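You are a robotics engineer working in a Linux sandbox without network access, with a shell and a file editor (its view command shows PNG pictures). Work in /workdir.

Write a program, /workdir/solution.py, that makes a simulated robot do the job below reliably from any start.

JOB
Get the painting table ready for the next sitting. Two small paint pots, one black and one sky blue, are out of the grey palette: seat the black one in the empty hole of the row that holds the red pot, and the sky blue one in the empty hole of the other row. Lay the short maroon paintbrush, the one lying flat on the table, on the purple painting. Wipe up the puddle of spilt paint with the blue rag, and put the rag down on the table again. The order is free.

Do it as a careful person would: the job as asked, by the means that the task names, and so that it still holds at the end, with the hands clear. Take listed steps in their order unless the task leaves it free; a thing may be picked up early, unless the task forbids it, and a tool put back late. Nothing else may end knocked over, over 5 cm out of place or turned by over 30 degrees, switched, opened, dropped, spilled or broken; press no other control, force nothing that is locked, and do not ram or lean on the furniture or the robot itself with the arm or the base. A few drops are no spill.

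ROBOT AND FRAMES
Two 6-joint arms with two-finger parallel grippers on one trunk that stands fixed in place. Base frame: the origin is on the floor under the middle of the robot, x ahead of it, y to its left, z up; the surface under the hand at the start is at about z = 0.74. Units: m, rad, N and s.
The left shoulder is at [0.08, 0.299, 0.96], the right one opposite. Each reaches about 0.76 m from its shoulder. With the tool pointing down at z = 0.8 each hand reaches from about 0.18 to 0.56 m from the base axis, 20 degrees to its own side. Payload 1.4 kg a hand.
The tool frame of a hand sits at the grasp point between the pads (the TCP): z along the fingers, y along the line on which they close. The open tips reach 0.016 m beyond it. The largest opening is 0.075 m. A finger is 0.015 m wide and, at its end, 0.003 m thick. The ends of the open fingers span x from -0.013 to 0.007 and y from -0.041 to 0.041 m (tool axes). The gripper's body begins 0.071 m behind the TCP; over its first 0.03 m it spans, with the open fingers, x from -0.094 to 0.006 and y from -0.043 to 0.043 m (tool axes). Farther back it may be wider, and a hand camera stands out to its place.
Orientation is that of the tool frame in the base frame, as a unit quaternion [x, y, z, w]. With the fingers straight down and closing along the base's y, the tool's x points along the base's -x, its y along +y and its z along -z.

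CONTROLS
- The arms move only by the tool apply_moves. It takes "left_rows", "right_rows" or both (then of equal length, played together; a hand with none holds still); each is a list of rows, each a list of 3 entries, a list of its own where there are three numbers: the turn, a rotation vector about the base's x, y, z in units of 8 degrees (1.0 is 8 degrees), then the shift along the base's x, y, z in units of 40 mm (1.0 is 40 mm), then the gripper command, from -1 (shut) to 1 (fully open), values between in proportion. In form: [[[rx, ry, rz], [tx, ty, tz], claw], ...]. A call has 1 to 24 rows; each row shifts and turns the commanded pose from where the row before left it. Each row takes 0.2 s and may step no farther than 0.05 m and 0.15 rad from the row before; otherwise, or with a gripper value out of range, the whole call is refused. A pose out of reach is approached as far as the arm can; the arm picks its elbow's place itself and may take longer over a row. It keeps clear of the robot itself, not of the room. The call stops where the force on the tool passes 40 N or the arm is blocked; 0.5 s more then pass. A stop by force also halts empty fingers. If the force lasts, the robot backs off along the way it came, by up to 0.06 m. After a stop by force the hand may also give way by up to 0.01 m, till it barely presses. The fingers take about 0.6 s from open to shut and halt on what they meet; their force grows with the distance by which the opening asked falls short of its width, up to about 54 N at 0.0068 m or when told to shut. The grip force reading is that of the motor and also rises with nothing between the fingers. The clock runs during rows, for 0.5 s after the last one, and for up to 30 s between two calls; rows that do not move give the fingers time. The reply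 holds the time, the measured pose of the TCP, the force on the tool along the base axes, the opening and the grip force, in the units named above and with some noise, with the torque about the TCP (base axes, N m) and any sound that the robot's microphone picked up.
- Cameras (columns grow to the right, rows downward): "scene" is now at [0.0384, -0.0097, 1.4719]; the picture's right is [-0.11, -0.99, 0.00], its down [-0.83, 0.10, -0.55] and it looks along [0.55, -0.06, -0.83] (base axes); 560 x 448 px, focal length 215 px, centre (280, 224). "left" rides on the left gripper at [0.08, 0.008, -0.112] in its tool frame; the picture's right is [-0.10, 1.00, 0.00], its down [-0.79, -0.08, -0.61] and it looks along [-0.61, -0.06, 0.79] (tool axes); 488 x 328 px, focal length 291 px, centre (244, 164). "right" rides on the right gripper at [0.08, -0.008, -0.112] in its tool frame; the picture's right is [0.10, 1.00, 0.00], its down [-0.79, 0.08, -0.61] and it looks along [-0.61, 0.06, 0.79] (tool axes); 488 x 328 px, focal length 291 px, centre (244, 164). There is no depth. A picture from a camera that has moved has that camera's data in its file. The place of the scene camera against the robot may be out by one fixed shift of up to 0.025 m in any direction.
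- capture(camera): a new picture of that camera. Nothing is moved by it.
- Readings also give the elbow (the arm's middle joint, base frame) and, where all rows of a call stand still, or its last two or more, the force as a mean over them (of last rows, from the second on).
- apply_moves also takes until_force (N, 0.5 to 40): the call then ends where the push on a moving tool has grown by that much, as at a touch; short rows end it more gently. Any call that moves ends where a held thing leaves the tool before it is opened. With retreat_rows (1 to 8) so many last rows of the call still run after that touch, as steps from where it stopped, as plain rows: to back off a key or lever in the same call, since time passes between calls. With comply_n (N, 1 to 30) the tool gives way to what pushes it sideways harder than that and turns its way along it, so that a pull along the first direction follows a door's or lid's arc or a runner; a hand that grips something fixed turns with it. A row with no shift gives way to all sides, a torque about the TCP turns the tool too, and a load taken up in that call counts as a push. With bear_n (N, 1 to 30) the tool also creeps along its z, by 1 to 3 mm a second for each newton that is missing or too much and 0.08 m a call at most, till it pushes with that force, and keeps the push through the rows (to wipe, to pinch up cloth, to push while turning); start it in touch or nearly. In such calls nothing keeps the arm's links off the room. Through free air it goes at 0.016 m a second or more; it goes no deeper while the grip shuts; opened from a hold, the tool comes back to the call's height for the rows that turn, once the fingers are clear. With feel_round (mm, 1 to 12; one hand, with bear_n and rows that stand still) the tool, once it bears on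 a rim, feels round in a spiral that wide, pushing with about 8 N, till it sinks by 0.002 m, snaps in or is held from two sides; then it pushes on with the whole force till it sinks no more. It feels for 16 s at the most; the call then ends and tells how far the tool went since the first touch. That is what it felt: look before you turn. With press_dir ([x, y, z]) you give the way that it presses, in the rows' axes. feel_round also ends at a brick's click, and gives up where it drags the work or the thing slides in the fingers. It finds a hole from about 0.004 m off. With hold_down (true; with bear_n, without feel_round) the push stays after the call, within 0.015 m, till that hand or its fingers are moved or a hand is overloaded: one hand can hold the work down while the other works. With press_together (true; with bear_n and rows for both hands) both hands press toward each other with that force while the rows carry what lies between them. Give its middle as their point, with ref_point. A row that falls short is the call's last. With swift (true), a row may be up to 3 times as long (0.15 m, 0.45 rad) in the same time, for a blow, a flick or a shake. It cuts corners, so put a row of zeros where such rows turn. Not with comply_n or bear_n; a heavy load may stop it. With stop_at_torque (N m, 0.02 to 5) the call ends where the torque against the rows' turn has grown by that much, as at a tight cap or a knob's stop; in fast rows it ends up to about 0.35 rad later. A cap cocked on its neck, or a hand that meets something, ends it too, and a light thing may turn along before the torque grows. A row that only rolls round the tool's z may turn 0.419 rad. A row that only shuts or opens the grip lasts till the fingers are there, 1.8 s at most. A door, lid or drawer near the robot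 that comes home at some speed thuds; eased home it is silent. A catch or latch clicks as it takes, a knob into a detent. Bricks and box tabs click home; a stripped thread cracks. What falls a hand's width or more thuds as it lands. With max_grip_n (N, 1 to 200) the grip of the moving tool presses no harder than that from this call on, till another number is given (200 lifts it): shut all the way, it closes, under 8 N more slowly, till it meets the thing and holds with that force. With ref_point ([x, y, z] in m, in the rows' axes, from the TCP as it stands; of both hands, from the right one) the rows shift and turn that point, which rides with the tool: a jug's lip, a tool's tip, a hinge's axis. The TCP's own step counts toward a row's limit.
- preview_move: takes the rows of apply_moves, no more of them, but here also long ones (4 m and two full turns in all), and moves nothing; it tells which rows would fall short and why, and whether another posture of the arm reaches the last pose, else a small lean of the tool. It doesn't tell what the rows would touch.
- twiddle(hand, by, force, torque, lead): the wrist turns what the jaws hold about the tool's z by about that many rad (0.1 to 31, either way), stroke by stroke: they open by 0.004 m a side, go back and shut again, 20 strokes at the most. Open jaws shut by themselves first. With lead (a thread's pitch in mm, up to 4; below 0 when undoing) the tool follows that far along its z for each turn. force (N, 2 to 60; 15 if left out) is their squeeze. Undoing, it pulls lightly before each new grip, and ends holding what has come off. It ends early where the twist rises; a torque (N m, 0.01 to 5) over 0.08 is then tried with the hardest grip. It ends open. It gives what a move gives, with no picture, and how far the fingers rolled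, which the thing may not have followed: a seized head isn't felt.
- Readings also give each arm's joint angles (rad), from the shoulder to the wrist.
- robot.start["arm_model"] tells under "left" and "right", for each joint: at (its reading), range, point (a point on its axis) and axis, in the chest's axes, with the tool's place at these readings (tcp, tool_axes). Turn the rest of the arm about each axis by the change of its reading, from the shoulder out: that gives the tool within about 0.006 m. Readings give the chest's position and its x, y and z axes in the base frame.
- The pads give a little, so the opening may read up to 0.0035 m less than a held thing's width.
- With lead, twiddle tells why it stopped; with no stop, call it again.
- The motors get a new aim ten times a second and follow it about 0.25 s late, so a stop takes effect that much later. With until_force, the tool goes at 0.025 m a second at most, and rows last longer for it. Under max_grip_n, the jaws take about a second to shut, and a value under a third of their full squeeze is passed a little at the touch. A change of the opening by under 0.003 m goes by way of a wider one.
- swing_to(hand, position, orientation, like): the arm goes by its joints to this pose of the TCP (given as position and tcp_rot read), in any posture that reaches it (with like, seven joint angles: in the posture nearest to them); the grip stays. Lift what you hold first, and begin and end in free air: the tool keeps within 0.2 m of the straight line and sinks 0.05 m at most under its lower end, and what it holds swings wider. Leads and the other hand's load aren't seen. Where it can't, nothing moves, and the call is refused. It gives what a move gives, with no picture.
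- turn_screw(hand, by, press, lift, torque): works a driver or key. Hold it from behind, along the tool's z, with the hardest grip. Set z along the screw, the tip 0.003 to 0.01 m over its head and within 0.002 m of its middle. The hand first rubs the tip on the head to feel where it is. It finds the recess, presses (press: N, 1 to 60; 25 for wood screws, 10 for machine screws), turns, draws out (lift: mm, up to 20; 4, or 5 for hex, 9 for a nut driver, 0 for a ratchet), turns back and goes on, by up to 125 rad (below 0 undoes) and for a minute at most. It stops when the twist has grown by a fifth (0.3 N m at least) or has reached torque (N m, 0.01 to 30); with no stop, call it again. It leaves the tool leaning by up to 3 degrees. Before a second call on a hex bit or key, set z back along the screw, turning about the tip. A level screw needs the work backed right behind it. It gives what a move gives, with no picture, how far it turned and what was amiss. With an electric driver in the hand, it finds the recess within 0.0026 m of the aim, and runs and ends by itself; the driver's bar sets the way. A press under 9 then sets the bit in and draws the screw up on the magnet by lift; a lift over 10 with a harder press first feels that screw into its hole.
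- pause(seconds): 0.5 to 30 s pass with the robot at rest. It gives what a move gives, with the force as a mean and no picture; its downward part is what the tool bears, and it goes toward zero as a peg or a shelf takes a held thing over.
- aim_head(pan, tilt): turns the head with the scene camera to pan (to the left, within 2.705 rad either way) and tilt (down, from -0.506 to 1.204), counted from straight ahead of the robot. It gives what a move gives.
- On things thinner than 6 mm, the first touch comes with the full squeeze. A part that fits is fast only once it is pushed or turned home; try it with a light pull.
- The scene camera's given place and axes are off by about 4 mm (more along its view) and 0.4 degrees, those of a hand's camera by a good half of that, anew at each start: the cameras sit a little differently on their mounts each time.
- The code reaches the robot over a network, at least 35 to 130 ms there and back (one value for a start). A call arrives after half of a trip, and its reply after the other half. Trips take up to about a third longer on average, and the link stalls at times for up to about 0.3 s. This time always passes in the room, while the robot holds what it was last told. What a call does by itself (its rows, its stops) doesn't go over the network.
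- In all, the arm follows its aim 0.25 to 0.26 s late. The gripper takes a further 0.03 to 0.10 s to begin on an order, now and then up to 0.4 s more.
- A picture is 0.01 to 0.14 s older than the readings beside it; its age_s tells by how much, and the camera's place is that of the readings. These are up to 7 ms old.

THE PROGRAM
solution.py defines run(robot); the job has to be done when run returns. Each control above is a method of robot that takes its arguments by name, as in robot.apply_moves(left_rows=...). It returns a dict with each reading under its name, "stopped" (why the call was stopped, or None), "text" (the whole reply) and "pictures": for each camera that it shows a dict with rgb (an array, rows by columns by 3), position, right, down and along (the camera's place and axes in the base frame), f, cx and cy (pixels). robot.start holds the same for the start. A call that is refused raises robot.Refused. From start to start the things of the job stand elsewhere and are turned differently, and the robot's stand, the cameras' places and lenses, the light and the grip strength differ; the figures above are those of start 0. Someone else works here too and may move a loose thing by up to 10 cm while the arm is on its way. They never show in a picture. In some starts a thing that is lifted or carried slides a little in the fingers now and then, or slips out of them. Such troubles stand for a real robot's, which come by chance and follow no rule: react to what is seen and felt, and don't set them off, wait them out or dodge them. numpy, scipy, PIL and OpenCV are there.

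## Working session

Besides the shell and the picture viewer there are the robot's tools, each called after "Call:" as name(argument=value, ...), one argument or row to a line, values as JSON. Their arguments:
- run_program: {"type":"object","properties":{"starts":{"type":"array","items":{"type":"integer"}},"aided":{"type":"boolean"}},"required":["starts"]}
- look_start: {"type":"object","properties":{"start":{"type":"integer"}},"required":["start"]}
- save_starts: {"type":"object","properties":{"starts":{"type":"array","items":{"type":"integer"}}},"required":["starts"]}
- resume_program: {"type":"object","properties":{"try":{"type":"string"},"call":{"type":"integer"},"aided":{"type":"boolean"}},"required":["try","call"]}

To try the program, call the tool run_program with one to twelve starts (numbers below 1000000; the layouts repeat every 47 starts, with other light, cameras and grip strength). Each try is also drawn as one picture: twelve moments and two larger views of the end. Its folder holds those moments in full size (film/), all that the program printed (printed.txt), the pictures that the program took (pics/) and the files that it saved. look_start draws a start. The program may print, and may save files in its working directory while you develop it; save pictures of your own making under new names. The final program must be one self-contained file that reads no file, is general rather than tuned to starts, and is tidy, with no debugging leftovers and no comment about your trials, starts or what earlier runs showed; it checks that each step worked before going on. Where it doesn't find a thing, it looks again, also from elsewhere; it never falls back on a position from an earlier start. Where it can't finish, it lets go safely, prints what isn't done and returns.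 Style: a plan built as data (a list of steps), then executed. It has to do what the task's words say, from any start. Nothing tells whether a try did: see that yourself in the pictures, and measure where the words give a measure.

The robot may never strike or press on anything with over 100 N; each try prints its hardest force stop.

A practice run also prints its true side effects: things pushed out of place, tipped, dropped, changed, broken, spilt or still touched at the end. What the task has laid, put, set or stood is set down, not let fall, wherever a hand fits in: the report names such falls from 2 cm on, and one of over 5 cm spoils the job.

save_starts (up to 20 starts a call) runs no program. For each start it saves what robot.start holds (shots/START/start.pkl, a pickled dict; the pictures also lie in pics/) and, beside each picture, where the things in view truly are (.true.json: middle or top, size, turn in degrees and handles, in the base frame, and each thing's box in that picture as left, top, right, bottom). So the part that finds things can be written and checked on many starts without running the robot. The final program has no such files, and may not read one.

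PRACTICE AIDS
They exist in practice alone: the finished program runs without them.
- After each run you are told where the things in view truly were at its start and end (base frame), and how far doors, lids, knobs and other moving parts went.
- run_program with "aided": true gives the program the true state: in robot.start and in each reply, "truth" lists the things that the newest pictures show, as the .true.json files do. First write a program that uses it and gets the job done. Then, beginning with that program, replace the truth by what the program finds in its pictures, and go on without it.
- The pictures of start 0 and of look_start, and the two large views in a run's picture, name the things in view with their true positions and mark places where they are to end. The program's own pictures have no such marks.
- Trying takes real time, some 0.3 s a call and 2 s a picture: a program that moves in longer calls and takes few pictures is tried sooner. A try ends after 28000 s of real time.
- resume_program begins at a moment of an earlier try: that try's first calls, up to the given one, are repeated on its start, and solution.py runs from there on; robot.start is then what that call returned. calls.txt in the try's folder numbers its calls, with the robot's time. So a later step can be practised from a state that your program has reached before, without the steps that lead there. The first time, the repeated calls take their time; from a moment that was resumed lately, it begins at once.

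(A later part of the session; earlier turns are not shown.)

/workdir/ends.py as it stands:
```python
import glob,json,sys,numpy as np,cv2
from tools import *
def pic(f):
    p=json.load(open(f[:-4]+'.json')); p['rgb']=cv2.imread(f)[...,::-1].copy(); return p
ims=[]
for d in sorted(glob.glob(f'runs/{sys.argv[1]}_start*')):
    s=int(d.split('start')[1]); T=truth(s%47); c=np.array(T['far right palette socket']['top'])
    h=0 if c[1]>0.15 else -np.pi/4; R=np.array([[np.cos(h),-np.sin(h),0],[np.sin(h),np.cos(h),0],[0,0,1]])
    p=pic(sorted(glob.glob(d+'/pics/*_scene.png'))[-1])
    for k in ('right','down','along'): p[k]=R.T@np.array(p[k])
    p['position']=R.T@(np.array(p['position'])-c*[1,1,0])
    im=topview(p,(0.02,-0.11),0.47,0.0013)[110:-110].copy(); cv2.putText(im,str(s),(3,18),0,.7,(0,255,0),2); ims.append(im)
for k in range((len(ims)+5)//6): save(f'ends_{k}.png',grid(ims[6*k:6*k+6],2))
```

```bash
cd /workdir; for s in 33001 40013 41027 42059 43117 44201 45319 46441 47563 48677 49799; do echo "$s layout $((s%47)) tried before: $(ls runs | grep -c "_start$s$")"; done
```

```text
33001 layout 7 tried before: 0
40013 layout 16 tried before: 0
41027 layout 43 tried before: 0
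42059 layout 41 tried before: 0
43117 layout 18 tried before: 0
44201 layout 21 tried before: 0
45319 layout 11 tried before: 0
46441 layout 5 tried before: 0
47563 layout 46 tried before: 0
48677 layout 32 tried before: 0
49799 layout 26 tried before: 0
```

Call:
run_program(
  starts=[28301,33001,40013,41027,42059,43117,44201,45319,46441,47563,48677,49799],
)

```text
start 28301: the program ran to its end; ended at 275 s after 185 calls; force stops 0; side effects: none; picture: runs/042_start28301/film.png
truly, at the start (base frame, m): black paint pot middle [0.281, 0.296, 0.748], turned -167.0 degrees; near right palette socket top [0.491, 0.311, 0.743], turned -180.0 degrees; sky blue paint pot middle [0.312, 0.192, 0.748], turned 38.0 degrees; far right palette socket top [0.49, 0.269, 0.743], turned -180.0 degrees; short maroon paintbrush middle [0.225, -0.05, 0.744], turned -123.0 degrees; painted canvas panel middle [0.601, -0.022, 0.742], turned -88.0 degrees; paint rag middle [0.467, 0.48, 0.749]; painting table top [0.519, 0.265, 0.74], turned -180.0 degrees; grey paint pot middle [0.533, 0.31, 0.751], turned -32.0 degrees; mauve paint pot middle [0.532, 0.268, 0.751], turned 5.0 degrees; red paint pot middle [0.575, 0.309, 0.751], turned -69.0 degrees; pink paint pot middle [0.574, 0.267, 0.751], turned -32.0 degrees; rinse bowl middle [0.591, 0.413, 0.766], turned -145.0 degrees; paint palette middle [0.596, 0.288, 0.748], turned 179.0 degrees; coral paint pot middle [0.617, 0.309, 0.751], turned 5.0 degrees; ice blue paint pot middle [0.616, 0.267, 0.751], turned 116.0 degrees
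truly, at the end (base frame, m): black paint pot middle [0.491, 0.311, 0.751], turned -126.0 degrees; near right palette socket top [0.491, 0.311, 0.743], turned 180.0 degrees; sky blue paint pot middle [0.49, 0.269, 0.751], turned 17.0 degrees; far right palette socket top [0.49, 0.269, 0.743], turned 180.0 degrees; short maroon paintbrush middle [0.608, -0.029, 0.748], turned -46.0 degrees; painted canvas panel middle [0.6, -0.023, 0.742], turned -88.0 degrees; paint rag middle [0.467, 0.478, 0.749]; painting table top [0.519, 0.265, 0.74], turned -180.0 degrees
The painting table is ready.

start 33001: the program ran to its end; ended at 259 s after 170 calls; force stops 0; side effects: none; picture: runs/042_start33001/film.png
truly, at the start (base frame, m): black paint pot middle [0.281, 0.296, 0.748], turned -167.0 degrees; near right palette socket top [0.491, 0.311, 0.743], turned 180.0 degrees; sky blue paint pot middle [0.312, 0.192, 0.748], turned 38.0 degrees; far right palette socket top [0.49, 0.269, 0.743], turned 180.0 degrees; short maroon paintbrush middle [0.225, -0.05, 0.744], turned -123.0 degrees; painted canvas panel middle [0.601, -0.022, 0.742], turned -88.0 degrees; paint rag middle [0.467, 0.479, 0.749]; painting table top [0.519, 0.265, 0.74], turned 180.0 degrees; mauve paint pot middle [0.532, 0.268, 0.751], turned 5.0 degrees; grey paint pot middle [0.533, 0.31, 0.751], turned -32.0 degrees; pink paint pot middle [0.574, 0.267, 0.751], turned -32.0 degrees; red paint pot middle [0.575, 0.309, 0.751], turned -69.0 degrees; paint palette middle [0.596, 0.288, 0.748], turned 179.0 degrees; rinse bowl middle [0.591, 0.413, 0.766], turned -145.0 degrees; ice blue paint pot middle [0.616, 0.266, 0.751], turned 116.0 degrees
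truly, at the end (base frame, m): black paint pot middle [0.491, 0.311, 0.751], turned -128.0 degrees; near right palette socket top [0.491, 0.311, 0.743], turned 180.0 degrees; sky blue paint pot middle [0.49, 0.269, 0.751], turned 18.0 degrees; far right palette socket top [0.49, 0.269, 0.743], turned 180.0 degrees; short maroon paintbrush middle [0.606, -0.03, 0.748], turned -46.0 degrees; painted canvas panel middle [0.6, -0.023, 0.742], turned -88.0 degrees; paint rag middle [0.469, 0.478, 0.749]; painting table top [0.519, 0.265, 0.74], turned 180.0 degrees
The painting table is ready.

start 40013: the program ran to its end; ended at 332 s after 224 calls; force stops 0; side effects: none; picture: runs/042_start40013/film.png
truly, at the start (base frame, m): black paint pot middle [0.523, -0.053, 0.748], turned -66.0 degrees; near right palette socket top [0.603, -0.092, 0.743], turned 135.0 degrees; sky blue paint pot middle [0.405, 0.063, 0.748], turned -60.0 degrees; far right palette socket top [0.572, -0.121, 0.743], turned 135.0 degrees; short maroon paintbrush middle [0.244, -0.313, 0.744], turned 160.0 degrees; painted canvas panel middle [0.48, -0.496, 0.742], turned 136.0 degrees; paint rag middle [0.705, 0.044, 0.749]; painting table top [0.59, -0.144, 0.74], turned 135.0 degrees; mauve paint pot middle [0.601, -0.151, 0.751], turned -40.0 degrees; pink paint pot middle [0.63, -0.181, 0.751], turned -77.0 degrees; grey paint pot middle [0.632, -0.122, 0.751], turned -77.0 degrees; ice blue paint pot middle [0.659, -0.212, 0.751], turned 71.0 degrees; paint palette middle [0.66, -0.182, 0.748], turned 134.0 degrees; red paint pot middle [0.661, -0.152, 0.751], turned -114.0 degrees; violet paint pot middle [0.689, -0.242, 0.751], turned -3.0 degrees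; coral paint pot middle [0.69, -0.183, 0.751], turned -40.0 degrees
truly, at the end (base frame, m): black paint pot middle [0.603, -0.092, 0.751], turned -103.0 degrees; near right palette socket top [0.603, -0.092, 0.743], turned 135.0 degrees; sky blue paint pot middle [0.572, -0.121, 0.751], turned -104.0 degrees; far right palette socket top [0.572, -0.121, 0.743], turned 135.0 degrees; short maroon paintbrush middle [0.475, -0.488, 0.748], turned -133.0 degrees; painted canvas panel middle [0.478, -0.494, 0.742], turned 136.0 degrees; paint rag middle [0.706, 0.072, 0.751]; painting table top [0.59, -0.144, 0.74], turned 135.0 degrees; tablet middle [0.535, 0.506, 1.034], turned 136.0 degrees
The painting table is ready.

start 41027: the program ran to its end; ended at 372 s after 253 calls; force stops 0; side effects: none; picture: runs/042_start41027/film.png
truly, at the start (base frame, m): black paint pot middle [0.35, 0.033, 0.748], turned -78.0 degrees; near right palette socket top [0.603, -0.092, 0.743], turned 135.0 degrees; sky blue paint pot middle [0.284, -0.023, 0.748], turned 93.0 degrees; far right palette socket top [0.572, -0.121, 0.743], turned 135.0 degrees; short maroon paintbrush middle [0.238, -0.335, 0.744], turned -145.0 degrees; painted canvas panel middle [0.439, -0.515, 0.742], turned 101.0 degrees; paint rag middle [0.705, 0.044, 0.749]; painting table top [0.59, -0.144, 0.74], turned 135.0 degrees; mauve paint pot middle [0.601, -0.151, 0.751], turned -40.0 degrees; pink paint pot middle [0.63, -0.181, 0.751], turned -77.0 degrees; ice blue paint pot middle [0.659, -0.212, 0.751], turned 71.0 degrees; grey paint pot middle [0.632, -0.122, 0.751], turned -77.0 degrees; paint palette middle [0.66, -0.182, 0.748], turned 134.0 degrees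; red paint pot middle [0.661, -0.152, 0.751], turned -114.0 degrees; violet paint pot middle [0.689, -0.242, 0.751], turned -3.0 degrees; coral paint pot middle [0.69, -0.183, 0.751], turned -40.0 degrees
truly, at the end (base frame, m): black paint pot middle [0.601, -0.093, 0.751], turned -115.0 degrees; near right palette socket top [0.602, -0.093, 0.743], turned 135.0 degrees; sky blue paint pot middle [0.571, -0.122, 0.751], turned 31.0 degrees; far right palette socket top [0.571, -0.122, 0.743], turned 135.0 degrees; short maroon paintbrush middle [0.434, -0.507, 0.748], turned -150.0 degrees; painted canvas panel middle [0.439, -0.516, 0.742], turned 101.0 degrees; paint rag middle [0.716, 0.045, 0.749]; painting table top [0.59, -0.144, 0.74], turned 135.0 degrees; tablet middle [0.535, 0.506, 1.034], turned 136.0 degrees
The painting table is ready.

start 42059: the program ran to its end; ended at 350 s after 233 calls; force stops 0; side effects: none; picture: runs/042_start42059/film.png
truly, at the start (base frame, m): black paint pot middle [0.498, 0.068, 0.748], turned 37.0 degrees; near right palette socket top [0.638, -0.056, 0.743], turned 135.0 degrees; sky blue paint pot middle [0.517, -0.101, 0.748], turned -172.0 degrees; far right palette socket top [0.608, -0.085, 0.743], turned 135.0 degrees; short maroon paintbrush middle [0.236, -0.308, 0.744], turned -150.0 degrees; painted canvas panel middle [0.501, -0.416, 0.742], turned -154.0 degrees; paint rag middle [0.74, 0.08, 0.749]; painting table top [0.625, -0.109, 0.74], turned 135.0 degrees; mauve paint pot middle [0.637, -0.116, 0.751], turned -40.0 degrees; pink paint pot middle [0.666, -0.146, 0.751], turned -77.0 degrees; grey paint pot middle [0.667, -0.087, 0.751], turned -77.0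 degrees; ice blue paint pot middle [0.695, -0.176, 0.751], turned 71.0 degrees; paint palette middle [0.695, -0.147, 0.748], turned 134.0 degrees; red paint pot middle [0.696, -0.117, 0.751], turned -114.0 degrees; violet paint pot middle [0.724, -0.207, 0.751], turned -3.0 degrees; coral paint pot middle [0.725, -0.147, 0.751], turned -40.0 degrees
truly, at the end (base frame, m): black paint pot middle [0.638, -0.056, 0.751], turned -10.0 degrees; near right palette socket top [0.638, -0.057, 0.743], turned 135.0 degrees; sky blue paint pot middle [0.608, -0.085, 0.751], turned 168.0 degrees; far right palette socket top [0.608, -0.086, 0.743], turned 135.0 degrees; short maroon paintbrush middle [0.493, -0.416, 0.748], turned -111.0 degrees; painted canvas panel middle [0.501, -0.416, 0.742], turned -154.0 degrees; paint rag middle [0.754, 0.069, 0.749]; painting table top [0.625, -0.109, 0.74], turned 135.0 degrees; tablet middle [0.571, 0.541, 1.034], turned 137.0 degrees
The painting table is ready.

start 43117: the program ran to its end; ended at 281 s after 181 calls; force stops 0; side effects: none; picture: runs/042_start43117/film.png
truly, at the start (base frame, m): black paint pot middle [0.409, 0.113, 0.748], turned -125.0 degrees; near right palette socket top [0.603, -0.092, 0.743], turned 135.0 degrees; sky blue paint pot middle [0.287, -0.031, 0.748], turned 162.0 degrees; far right palette socket top [0.572, -0.121, 0.743], turned 135.0 degrees; short maroon paintbrush middle [0.203, -0.136, 0.744], turned 125.0 degrees; painted canvas panel middle [0.5, -0.446, 0.742], turned -177.0 degrees; paint rag middle [0.705, 0.044, 0.749]; painting table top [0.59, -0.144, 0.74], turned 135.0 degrees; mauve paint pot middle [0.601, -0.151, 0.751], turned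 -40.0 degrees; pink paint pot middle [0.63, -0.181, 0.751], turned -77.0 degrees; grey paint pot middle [0.632, -0.122, 0.751], turned -77.0 degrees; ice blue paint pot middle [0.659, -0.212, 0.751], turned 71.0 degrees; paint palette middle [0.66, -0.182, 0.748], turned 134.0 degrees; red paint pot middle [0.661, -0.152, 0.751], turned -114.0 degrees; violet paint pot middle [0.689, -0.242, 0.751], turned -3.0 degrees; coral paint pot middle [0.69, -0.183, 0.751], turned -40.0 degrees
truly, at the end (base frame, m): black paint pot middle [0.603, -0.092, 0.751], turned 177.0 degrees; near right palette socket top [0.603, -0.092, 0.743], turned 135.0 degrees; sky blue paint pot middle [0.572, -0.121, 0.751], turned 110.0 degrees; far right palette socket top [0.572, -0.121, 0.743], turned 135.0 degrees; short maroon paintbrush middle [0.502, -0.427, 0.748], turned 78.0 degrees; painted canvas panel middle [0.501, -0.446, 0.742], turned -177.0 degrees; paint rag middle [0.7, 0.053, 0.749]; painting table top [0.59, -0.144, 0.74], turned 135.0 degrees; tablet middle [0.535, 0.506, 1.034], turned 136.0 degrees
The painting table is ready.

start 44201: the program ran to its end; ended at 396 s after 243 calls; force stops 0; side effects: none; picture: runs/042_start44201/film.png
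truly, at the start (base frame, m): black paint pot middle [0.435, 0.056, 0.748], turned 58.0 degrees; near right palette socket top [0.638, -0.056, 0.743], turned 135.0 degrees; sky blue paint pot middle [0.438, -0.15, 0.748], turned 59.0 degrees; far right palette socket top [0.608, -0.085, 0.743], turned 135.0 degrees; short maroon paintbrush middle [0.214, -0.184, 0.744], turned -128.0 degrees; painted canvas panel middle [0.582, -0.445, 0.742], turned 74.0 degrees; paint rag middle [0.74, 0.08, 0.749]; painting table top [0.625, -0.109, 0.74], turned 135.0 degrees; mauve paint pot middle [0.637, -0.116, 0.751], turned -40.0 degrees; pink paint pot middle [0.666, -0.146, 0.751], turned -77.0 degrees
truly, at the end (base frame, m): black paint pot middle [0.638, -0.057, 0.751], turned 10.0 degrees; near right palette socket top [0.638, -0.056, 0.743], turned 135.0 degrees; sky blue paint pot middle [0.607, -0.085, 0.751], turned 36.0 degrees; far right palette socket top [0.608, -0.086, 0.743], turned 135.0 degrees; short maroon paintbrush middle [0.57, -0.448, 0.748], turned -95.0 degrees; painted canvas panel middle [0.579, -0.445, 0.742], turned 74.0 degrees; paint rag middle [0.706, 0.055, 0.749]; painting table top [0.625, -0.109, 0.74], turned 135.0 degrees; tablet middle [0.571, 0.541, 1.034], turned 137.0 degrees
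The painting table is ready.

start 45319: the program ran to its end; ended at 272 s after 203 calls; force stops 0; side effects: none; picture: runs/042_start45319/film.png
truly, at the start (base frame, m): black paint pot middle [0.412, -0.171, 0.748], turned -24.0 degrees; near right palette socket top [0.603, -0.162, 0.743], turned 135.0 degrees; sky blue paint pot middle [0.515, -0.16, 0.748], turned -44.0 degrees; far right palette socket top [0.572, -0.192, 0.743], turned 135.0 degrees; short maroon paintbrush middle [0.259, -0.29, 0.744], turned -117.0 degrees; painted canvas panel middle [0.516, -0.472, 0.742], turned 52.0 degrees; paint rag middle [0.705, -0.026, 0.749]; painting table top [0.59, -0.215, 0.74], turned 135.0 degrees; mauve paint pot middle [0.601, -0.222, 0.751], turned -40.0 degrees; pink paint pot middle [0.63, -0.252, 0.751], turned -77.0 degrees; grey paint pot middle [0.632, -0.193, 0.751], turned -77.0 degrees; ice blue paint pot middle [0.659, -0.282, 0.751], turned 71.0 degrees; paint palette middle [0.66, -0.253, 0.748], turned 134.0 degrees; red paint pot middle [0.661, -0.223, 0.751], turned -114.0 degrees; violet paint pot middle [0.689, -0.313, 0.751], turned -3.0 degrees
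truly, at the end (base frame, m): black paint pot middle [0.602, -0.163, 0.751], turned -54.0 degrees; near right palette socket top [0.602, -0.163, 0.743], turned 135.0 degrees; sky blue paint pot middle [0.572, -0.192, 0.751], turned -63.0 degrees; far right palette socket top [0.572, -0.192, 0.743], turned 135.0 degrees; short maroon paintbrush middle [0.501, -0.457, 0.748], turned -172.0 degrees; painted canvas panel middle [0.516, -0.471, 0.742], turned 52.0 degrees; paint rag middle [0.694, -0.018, 0.749]; painting table top [0.59, -0.215, 0.74], turned 135.0 degrees; tablet middle [0.535, 0.435, 1.034], turned 136.0 degrees
The painting table is ready.

start 46441: the program ran to its end; ended at 346 s after 237 calls; force stops 0; side effects: none; picture: runs/042_start46441/film.png
truly, at the start (base frame, m): black paint pot middle [0.535, -0.053, 0.748], turned 39.0 degrees; near right palette socket top [0.638, -0.056, 0.743], turned 135.0 degrees; sky blue paint pot middle [0.448, -0.125, 0.748], turned 39.0 degrees; far right palette socket top [0.608, -0.085, 0.743], turned 135.0 degrees; short maroon paintbrush middle [0.288, -0.182, 0.744], turned 126.0 degrees; painted canvas panel middle [0.523, -0.414, 0.742], turned 77.0 degrees; paint rag middle [0.74, 0.08, 0.749]; painting table top [0.625, -0.109, 0.74], turned 135.0 degrees; mauve paint pot middle [0.637, -0.116, 0.751], turned -40.0 degrees; pink paint pot middle [0.666, -0.146, 0.751], turned -77.0 degrees; ice blue paint pot middle [0.695, -0.176, 0.751], turned 71.0 degrees; grey paint pot middle [0.667, -0.087, 0.751], turned -77.0 degrees; paint palette middle [0.695, -0.147, 0.748], turned 134.0 degrees; red paint pot middle [0.696, -0.117, 0.751], turned -114.0 degrees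; violet paint pot middle [0.724, -0.207, 0.751], turned -3.0 degrees; coral paint pot middle [0.725, -0.147, 0.751], turned -40.0 degrees
truly, at the end (base frame, m): black paint pot middle [0.638, -0.057, 0.751], turned 11.0 degrees; near right palette socket top [0.638, -0.056, 0.743], turned 135.0 degrees; sky blue paint pot middle [0.608, -0.086, 0.751], turned 16.0 degrees; far right palette socket top [0.608, -0.085, 0.743], turned 135.0 degrees; short maroon paintbrush middle [0.515, -0.419, 0.748], turned 121.0 degrees; painted canvas panel middle [0.523, -0.414, 0.742], turned 77.0 degrees; paint rag middle [0.726, 0.095, 0.75]; painting table top [0.625, -0.109, 0.74], turned 135.0 degrees; tablet middle [0.571, 0.541, 1.034], turned 136.0 degrees
The painting table is ready.

start 47563: the program ran to its end; ended at 267 s after 194 calls; force stops 0; side effects: none; picture: runs/042_start47563/film.png
truly, at the start (base frame, m): black paint pot middle [0.474, -0.12, 0.748], turned -171.0 degrees; near right palette socket top [0.603, -0.092, 0.743], turned 135.0 degrees; sky blue paint pot middle [0.482, -0.004, 0.748], turned -124.0 degrees; far right palette socket top [0.572, -0.121, 0.743], turned 135.0 degrees; short maroon paintbrush middle [0.358, -0.214, 0.744], turned -110.0 degrees; painted canvas panel middle [0.472, -0.463, 0.742], turned -56.0 degrees; paint rag middle [0.705, 0.044, 0.749]; painting table top [0.59, -0.144, 0.74], turned 135.0 degrees; mauve paint pot middle [0.601, -0.151, 0.751], turned -40.0 degrees; pink paint pot middle [0.63, -0.181, 0.751], turned -77.0 degrees; grey paint pot middle [0.632, -0.122, 0.751], turned -77.0 degrees; ice blue paint pot middle [0.659, -0.212, 0.751], turned 71.0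 degrees; paint palette middle [0.66, -0.182, 0.748], turned 134.0 degrees; red paint pot middle [0.661, -0.152, 0.751], turned -114.0 degrees; violet paint pot middle [0.689, -0.242, 0.751], turned -3.0 degrees; coral paint pot middle [0.69, -0.183, 0.751], turned -40.0 degrees
truly, at the end (base frame, m): black paint pot middle [0.602, -0.09, 0.751], turned 147.0 degrees; near right palette socket top [0.602, -0.09, 0.743], turned 134.0 degrees; sky blue paint pot middle [0.572, -0.119, 0.751], turned -153.0 degrees; far right palette socket top [0.572, -0.119, 0.743], turned 134.0 degrees; short maroon paintbrush middle [0.459, -0.444, 0.748], turned -118.0 degrees; painted canvas panel middle [0.473, -0.464, 0.742], turned -56.0 degrees; paint rag middle [0.703, 0.046, 0.749]; painting table top [0.59, -0.144, 0.74], turned 135.0 degrees; tablet middle [0.535, 0.506, 1.034], turned 137.0 degrees
The painting table is ready.

start 48677: the program ran to its end; ended at 261 s after 181 calls; force stops 0; side effects: none; picture: runs/042_start48677/film.png
truly, at the start (base frame, m): black paint pot middle [0.349, -0.018, 0.748], turned -56.0 degrees; near right palette socket top [0.567, -0.127, 0.743], turned 135.0 degrees; sky blue paint pot middle [0.305, -0.208, 0.748], turned 74.0 degrees; far right palette socket top [0.537, -0.156, 0.743], turned 135.0 degrees; short maroon paintbrush middle [0.272, -0.342, 0.744], turned 176.0 degrees; painted canvas panel middle [0.52, -0.537, 0.742], turned -131.0 degrees; paint rag middle [0.669, 0.009, 0.749]; painting table top [0.554, -0.18, 0.74], turned 135.0 degrees; mauve paint pot middle [0.566, -0.186, 0.751], turned -40.0 degrees; pink paint pot middle [0.595, -0.217, 0.751], turned -77.0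 degrees; grey paint pot middle [0.596, -0.157, 0.751], turned -77.0 degrees; ice blue paint pot middle [0.624, -0.247, 0.751], turned 71.0 degrees; paint palette middle [0.625, -0.217, 0.748], turned 134.0 degrees; red paint pot middle [0.625, -0.188, 0.751], turned -114.0 degrees; violet paint pot middle [0.653, -0.277, 0.751], turned -3.0 degrees; coral paint pot middle [0.654, -0.218, 0.751], turned -40.0 degrees
truly, at the end (base frame, m): black paint pot middle [0.567, -0.127, 0.751], turned -104.0 degrees; near right palette socket top [0.567, -0.127, 0.743], turned 135.0 degrees; sky blue paint pot middle [0.537, -0.156, 0.751], turned 49.0 degrees; far right palette socket top [0.537, -0.156, 0.743], turned 135.0 degrees; short maroon paintbrush middle [0.484, -0.507, 0.748], turned -180.0 degrees; painted canvas panel middle [0.52, -0.537, 0.742], turned -131.0 degrees; paint rag middle [0.669, 0.002, 0.748]; painting table top [0.554, -0.18, 0.74], turned 135.0 degrees; tablet middle [0.5, 0.471, 1.034], turned 137.0 degrees
The painting table is ready.

start 49799: the program ran to its end; ended at 274 s after 181 calls; force stops 0; side effects: none; picture: runs/042_start49799/film.png
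truly, at the start (base frame, m): black paint pot middle [0.416, 0.102, 0.748], turned -136.0 degrees; near right palette socket top [0.603, -0.092, 0.743], turned 135.0 degrees; sky blue paint pot middle [0.441, -0.008, 0.748], turned -133.0 degrees; far right palette socket top [0.572, -0.121, 0.743], turned 135.0 degrees; short maroon paintbrush middle [0.253, -0.193, 0.744], turned -130.0 degrees; painted canvas panel middle [0.43, -0.378, 0.742], turned 88.0 degrees; paint rag middle [0.705, 0.044, 0.749]; painting table top [0.59, -0.144, 0.74], turned 135.0 degrees; mauve paint pot middle [0.601, -0.151, 0.751], turned -40.0 degrees; pink paint pot middle [0.63, -0.181, 0.751], turned -77.0 degrees; grey paint pot middle [0.632, -0.122, 0.751], turned -77.0 degrees; ice blue paint pot middle [0.659, -0.212, 0.751], turned 71.0 degrees; paint palette middle [0.66, -0.182, 0.748], turned 134.0 degrees; red paint pot middle [0.661, -0.152, 0.751], turned -114.0 degrees; violet paint pot middle [0.689, -0.242, 0.751], turned -3.0 degrees; coral paint pot middle [0.69, -0.183, 0.751], turned -40.0 degrees
truly, at the end (base frame, m): black paint pot middle [0.603, -0.092, 0.751], turned 169.0 degrees; near right palette socket top [0.603, -0.092, 0.743], turned 135.0 degrees; sky blue paint pot middle [0.573, -0.121, 0.751], turned -172.0 degrees; far right palette socket top [0.572, -0.121, 0.743], turned 135.0 degrees; short maroon paintbrush middle [0.422, -0.383, 0.748], turned -138.0 degrees; painted canvas panel middle [0.43, -0.377, 0.742], turned 88.0 degrees; paint rag middle [0.706, 0.058, 0.748]; painting table top [0.59, -0.144, 0.74], turned 135.0 degrees; tablet middle [0.535, 0.506, 1.034], turned 136.0 degrees
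The painting table is ready.
```

```bash
cd /workdir; cp solution.py final_v4.py; python3 ends.py 042; python3 resid.py 042; ls -la ends_*.png resid*.png; tail -8 resid.py
```

```text
28301 puddle 10212 drops 0 smears 16 fine 52
33001 puddle 9852 drops 0 smears 0 fine 56
40013 puddle 10020 drops 0 smears 0 fine 135
41027 puddle 10492 drops 0 smears 0 fine 26
42059 puddle 10620 drops 0 smears 0 fine 157
43117 puddle 10456 drops 0 smears 0 fine 222
44201 puddle 10172 drops 0 smears 0 fine 96
45319 puddle 8304 drops 0 smears 85 fine 399
46441 puddle 9672 drops 0 smears 0 fine 14
47563 puddle 9960 drops 0 smears 0 fine 122
48677 puddle 10276 drops 0 smears 22 fine 135
49799 puddle 10524 drops 0 smears 0 fine 91
-rw-r--r-- 1 agent agent 2767952 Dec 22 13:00 ends_0.png
-rw-r--r-- 1 agent agent 2817958 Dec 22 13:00 ends_1.png
-rw-r--r-- 1 agent agent 1364663 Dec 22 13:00 resid_a.png
-rw-r--r-- 1 agent agent 1326332 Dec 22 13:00 resid_b.png
    b.tone=np.where(ok[...,None],a.tone,b.tone)
    dr=S.find_drops(b)&b.near(mid,.13); sm=S.find_smears(b)&b.near(mid,.13)
    pink,yel=np.moveaxis(S.tints(b,0.0008),-1,0)
    fine=(pink>0.025)&(yel>0.0)&(pink>0.8*yel)&b.near(mid,.13)&(np.nan_to_num(b.tone).min(-1)>0.5)
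    print(s,'puddle',len(pud)*4,'drops',dr.sum(),'smears',sm.sum(),'fine',fine.sum())
    im=np.clip(np.nan_to_num(b.tone)*200,0,255).astype(np.uint8); im2=im.copy(); im2[fine]=(0,255,0); im2[sm]=(0,0,255); im2[dr]=(255,0,0)
    cv2.putText(im,str(s),(3,14),0,.5,(0,120,0),1); ims+= [im,im2]
save('resid_a.png',grid(ims[:12],4)); save('resid_b.png',grid(ims[12:] or ims,4))
```

View /workdir/ends_0.png

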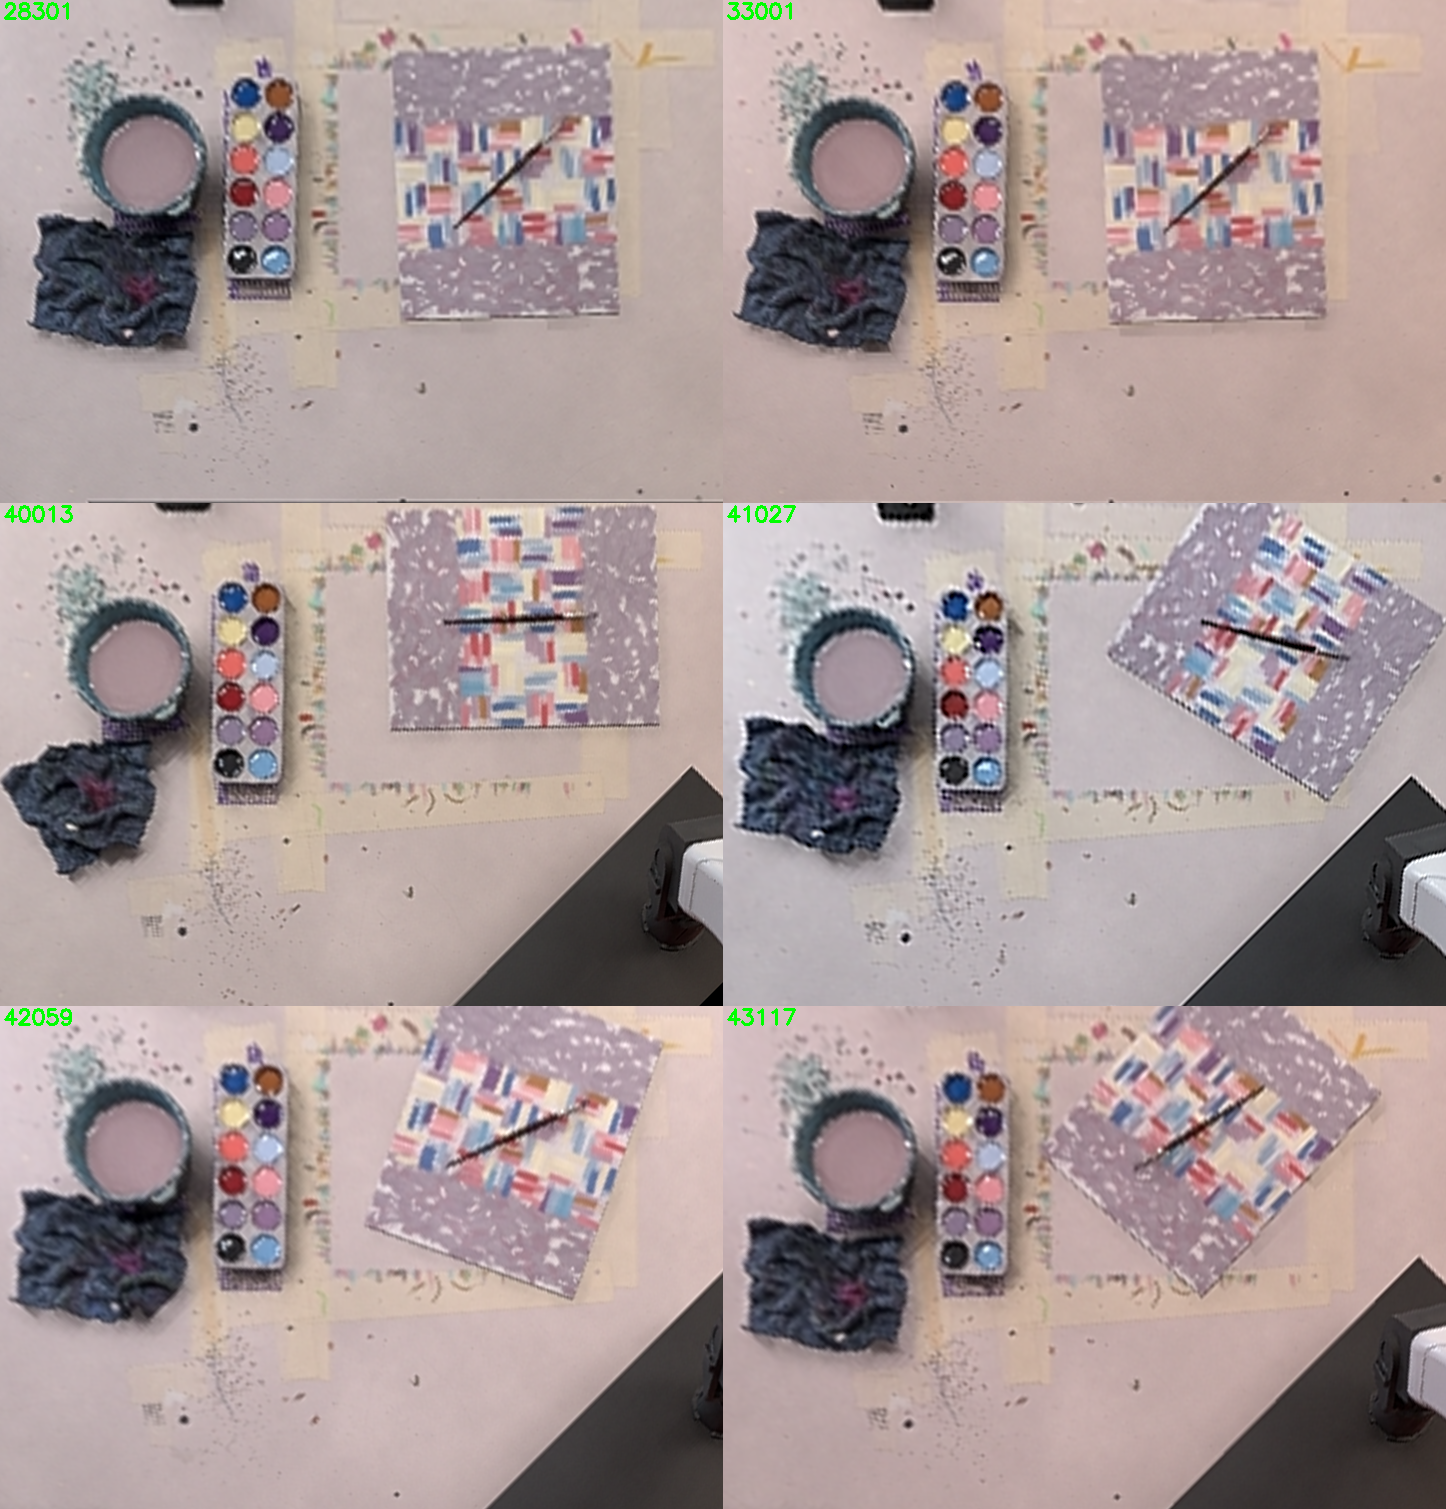

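View /workdir/ends_1.png

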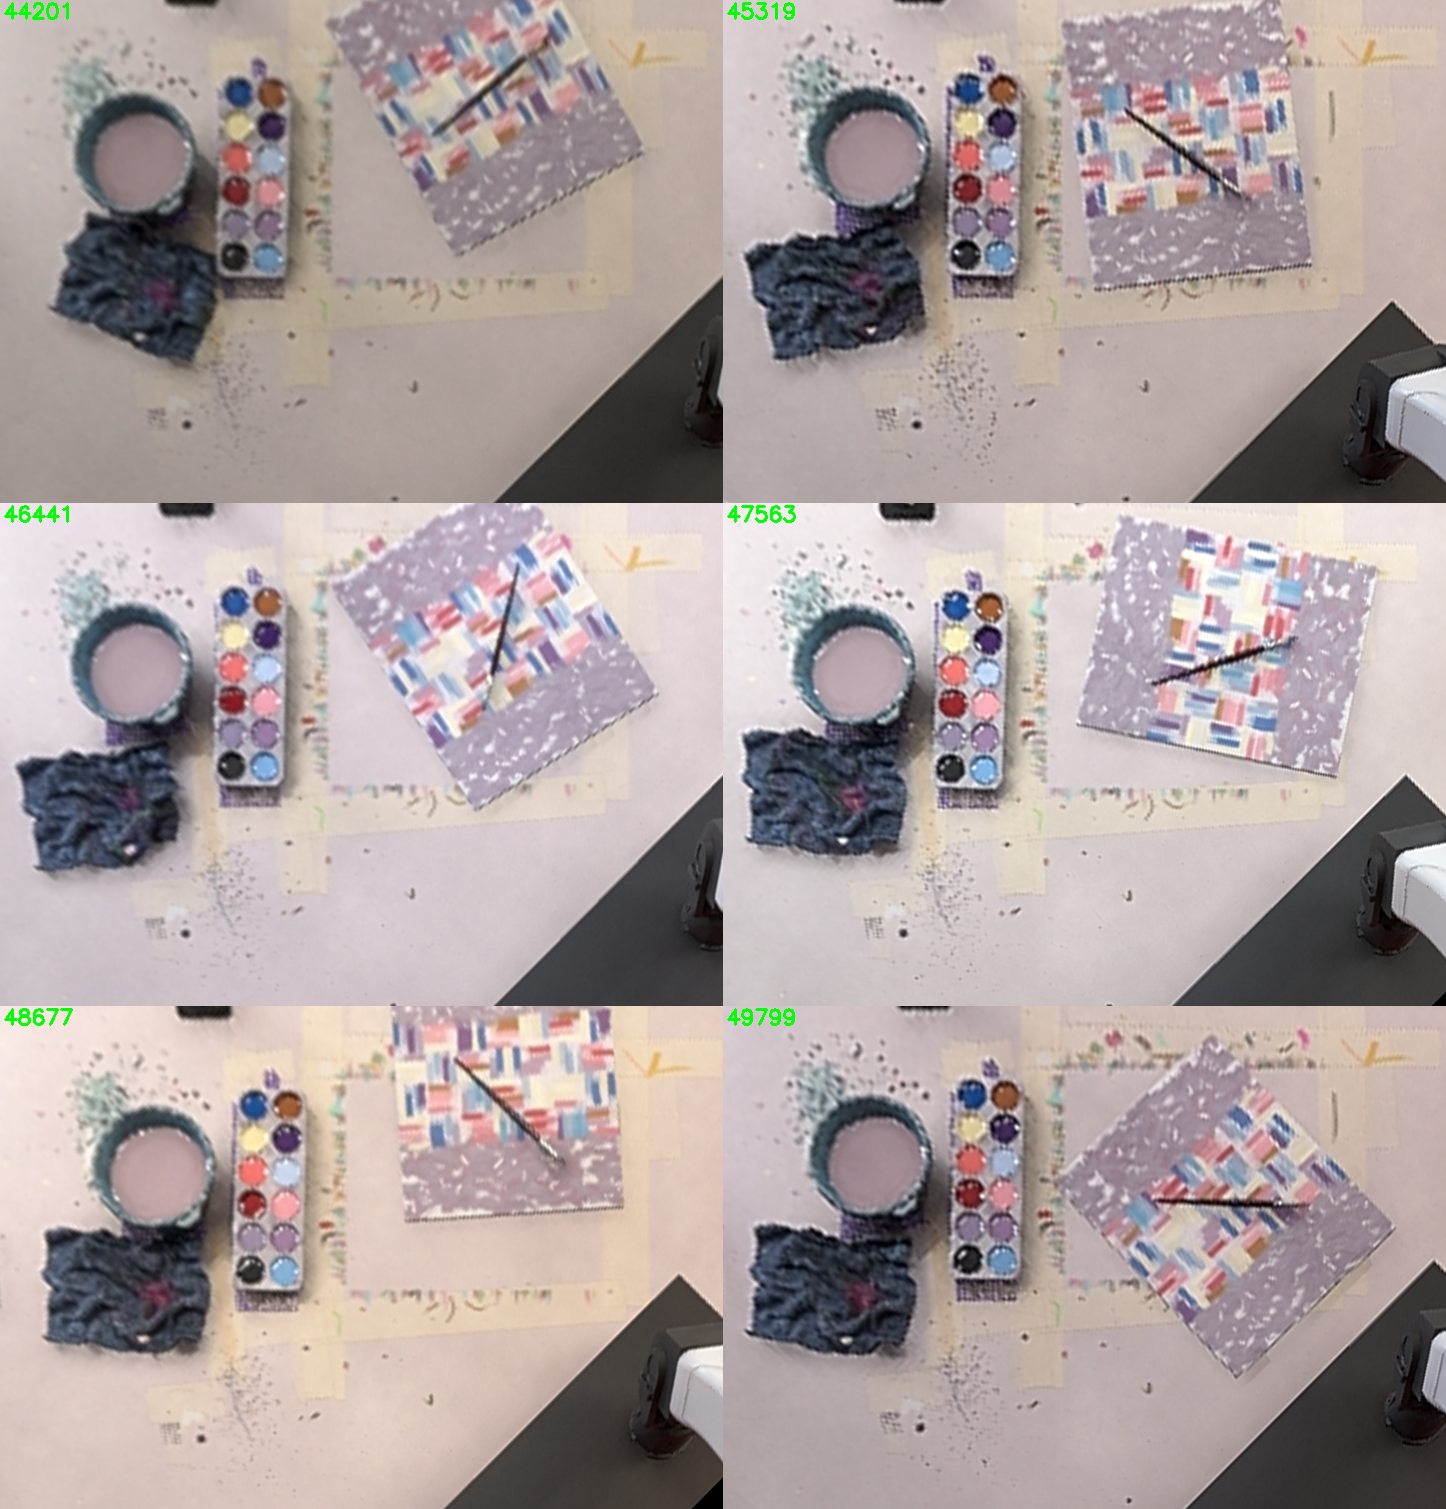

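View /workdir/resid_b.png

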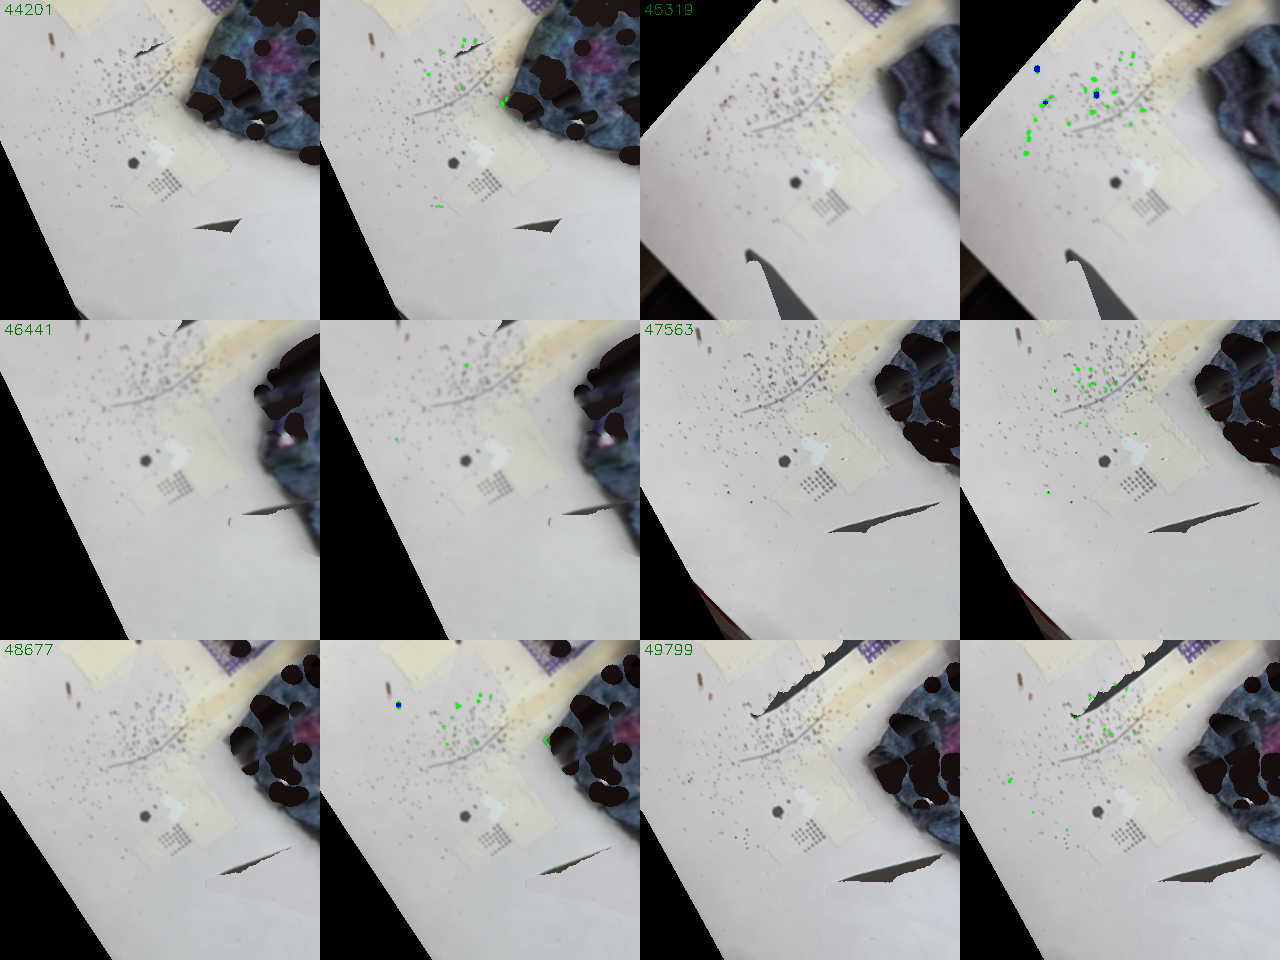

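```bash
cd /workdir; md5sum solution.py runs/042_start49799/solution.py; awk 'length>120' solution.py | wc -l; grep -nE "open\(|pickle|truth|imwrite|imread|dbg" solution.py; cat runs/042_*/printed.txt | sort | uniq -c
```

```text
7b653a0296c75eb1c04f14a5cf930c21  solution.py
7b653a0296c75eb1c04f14a5cf930c21  runs/042_start49799/solution.py
0
     12 The painting table is ready.
```

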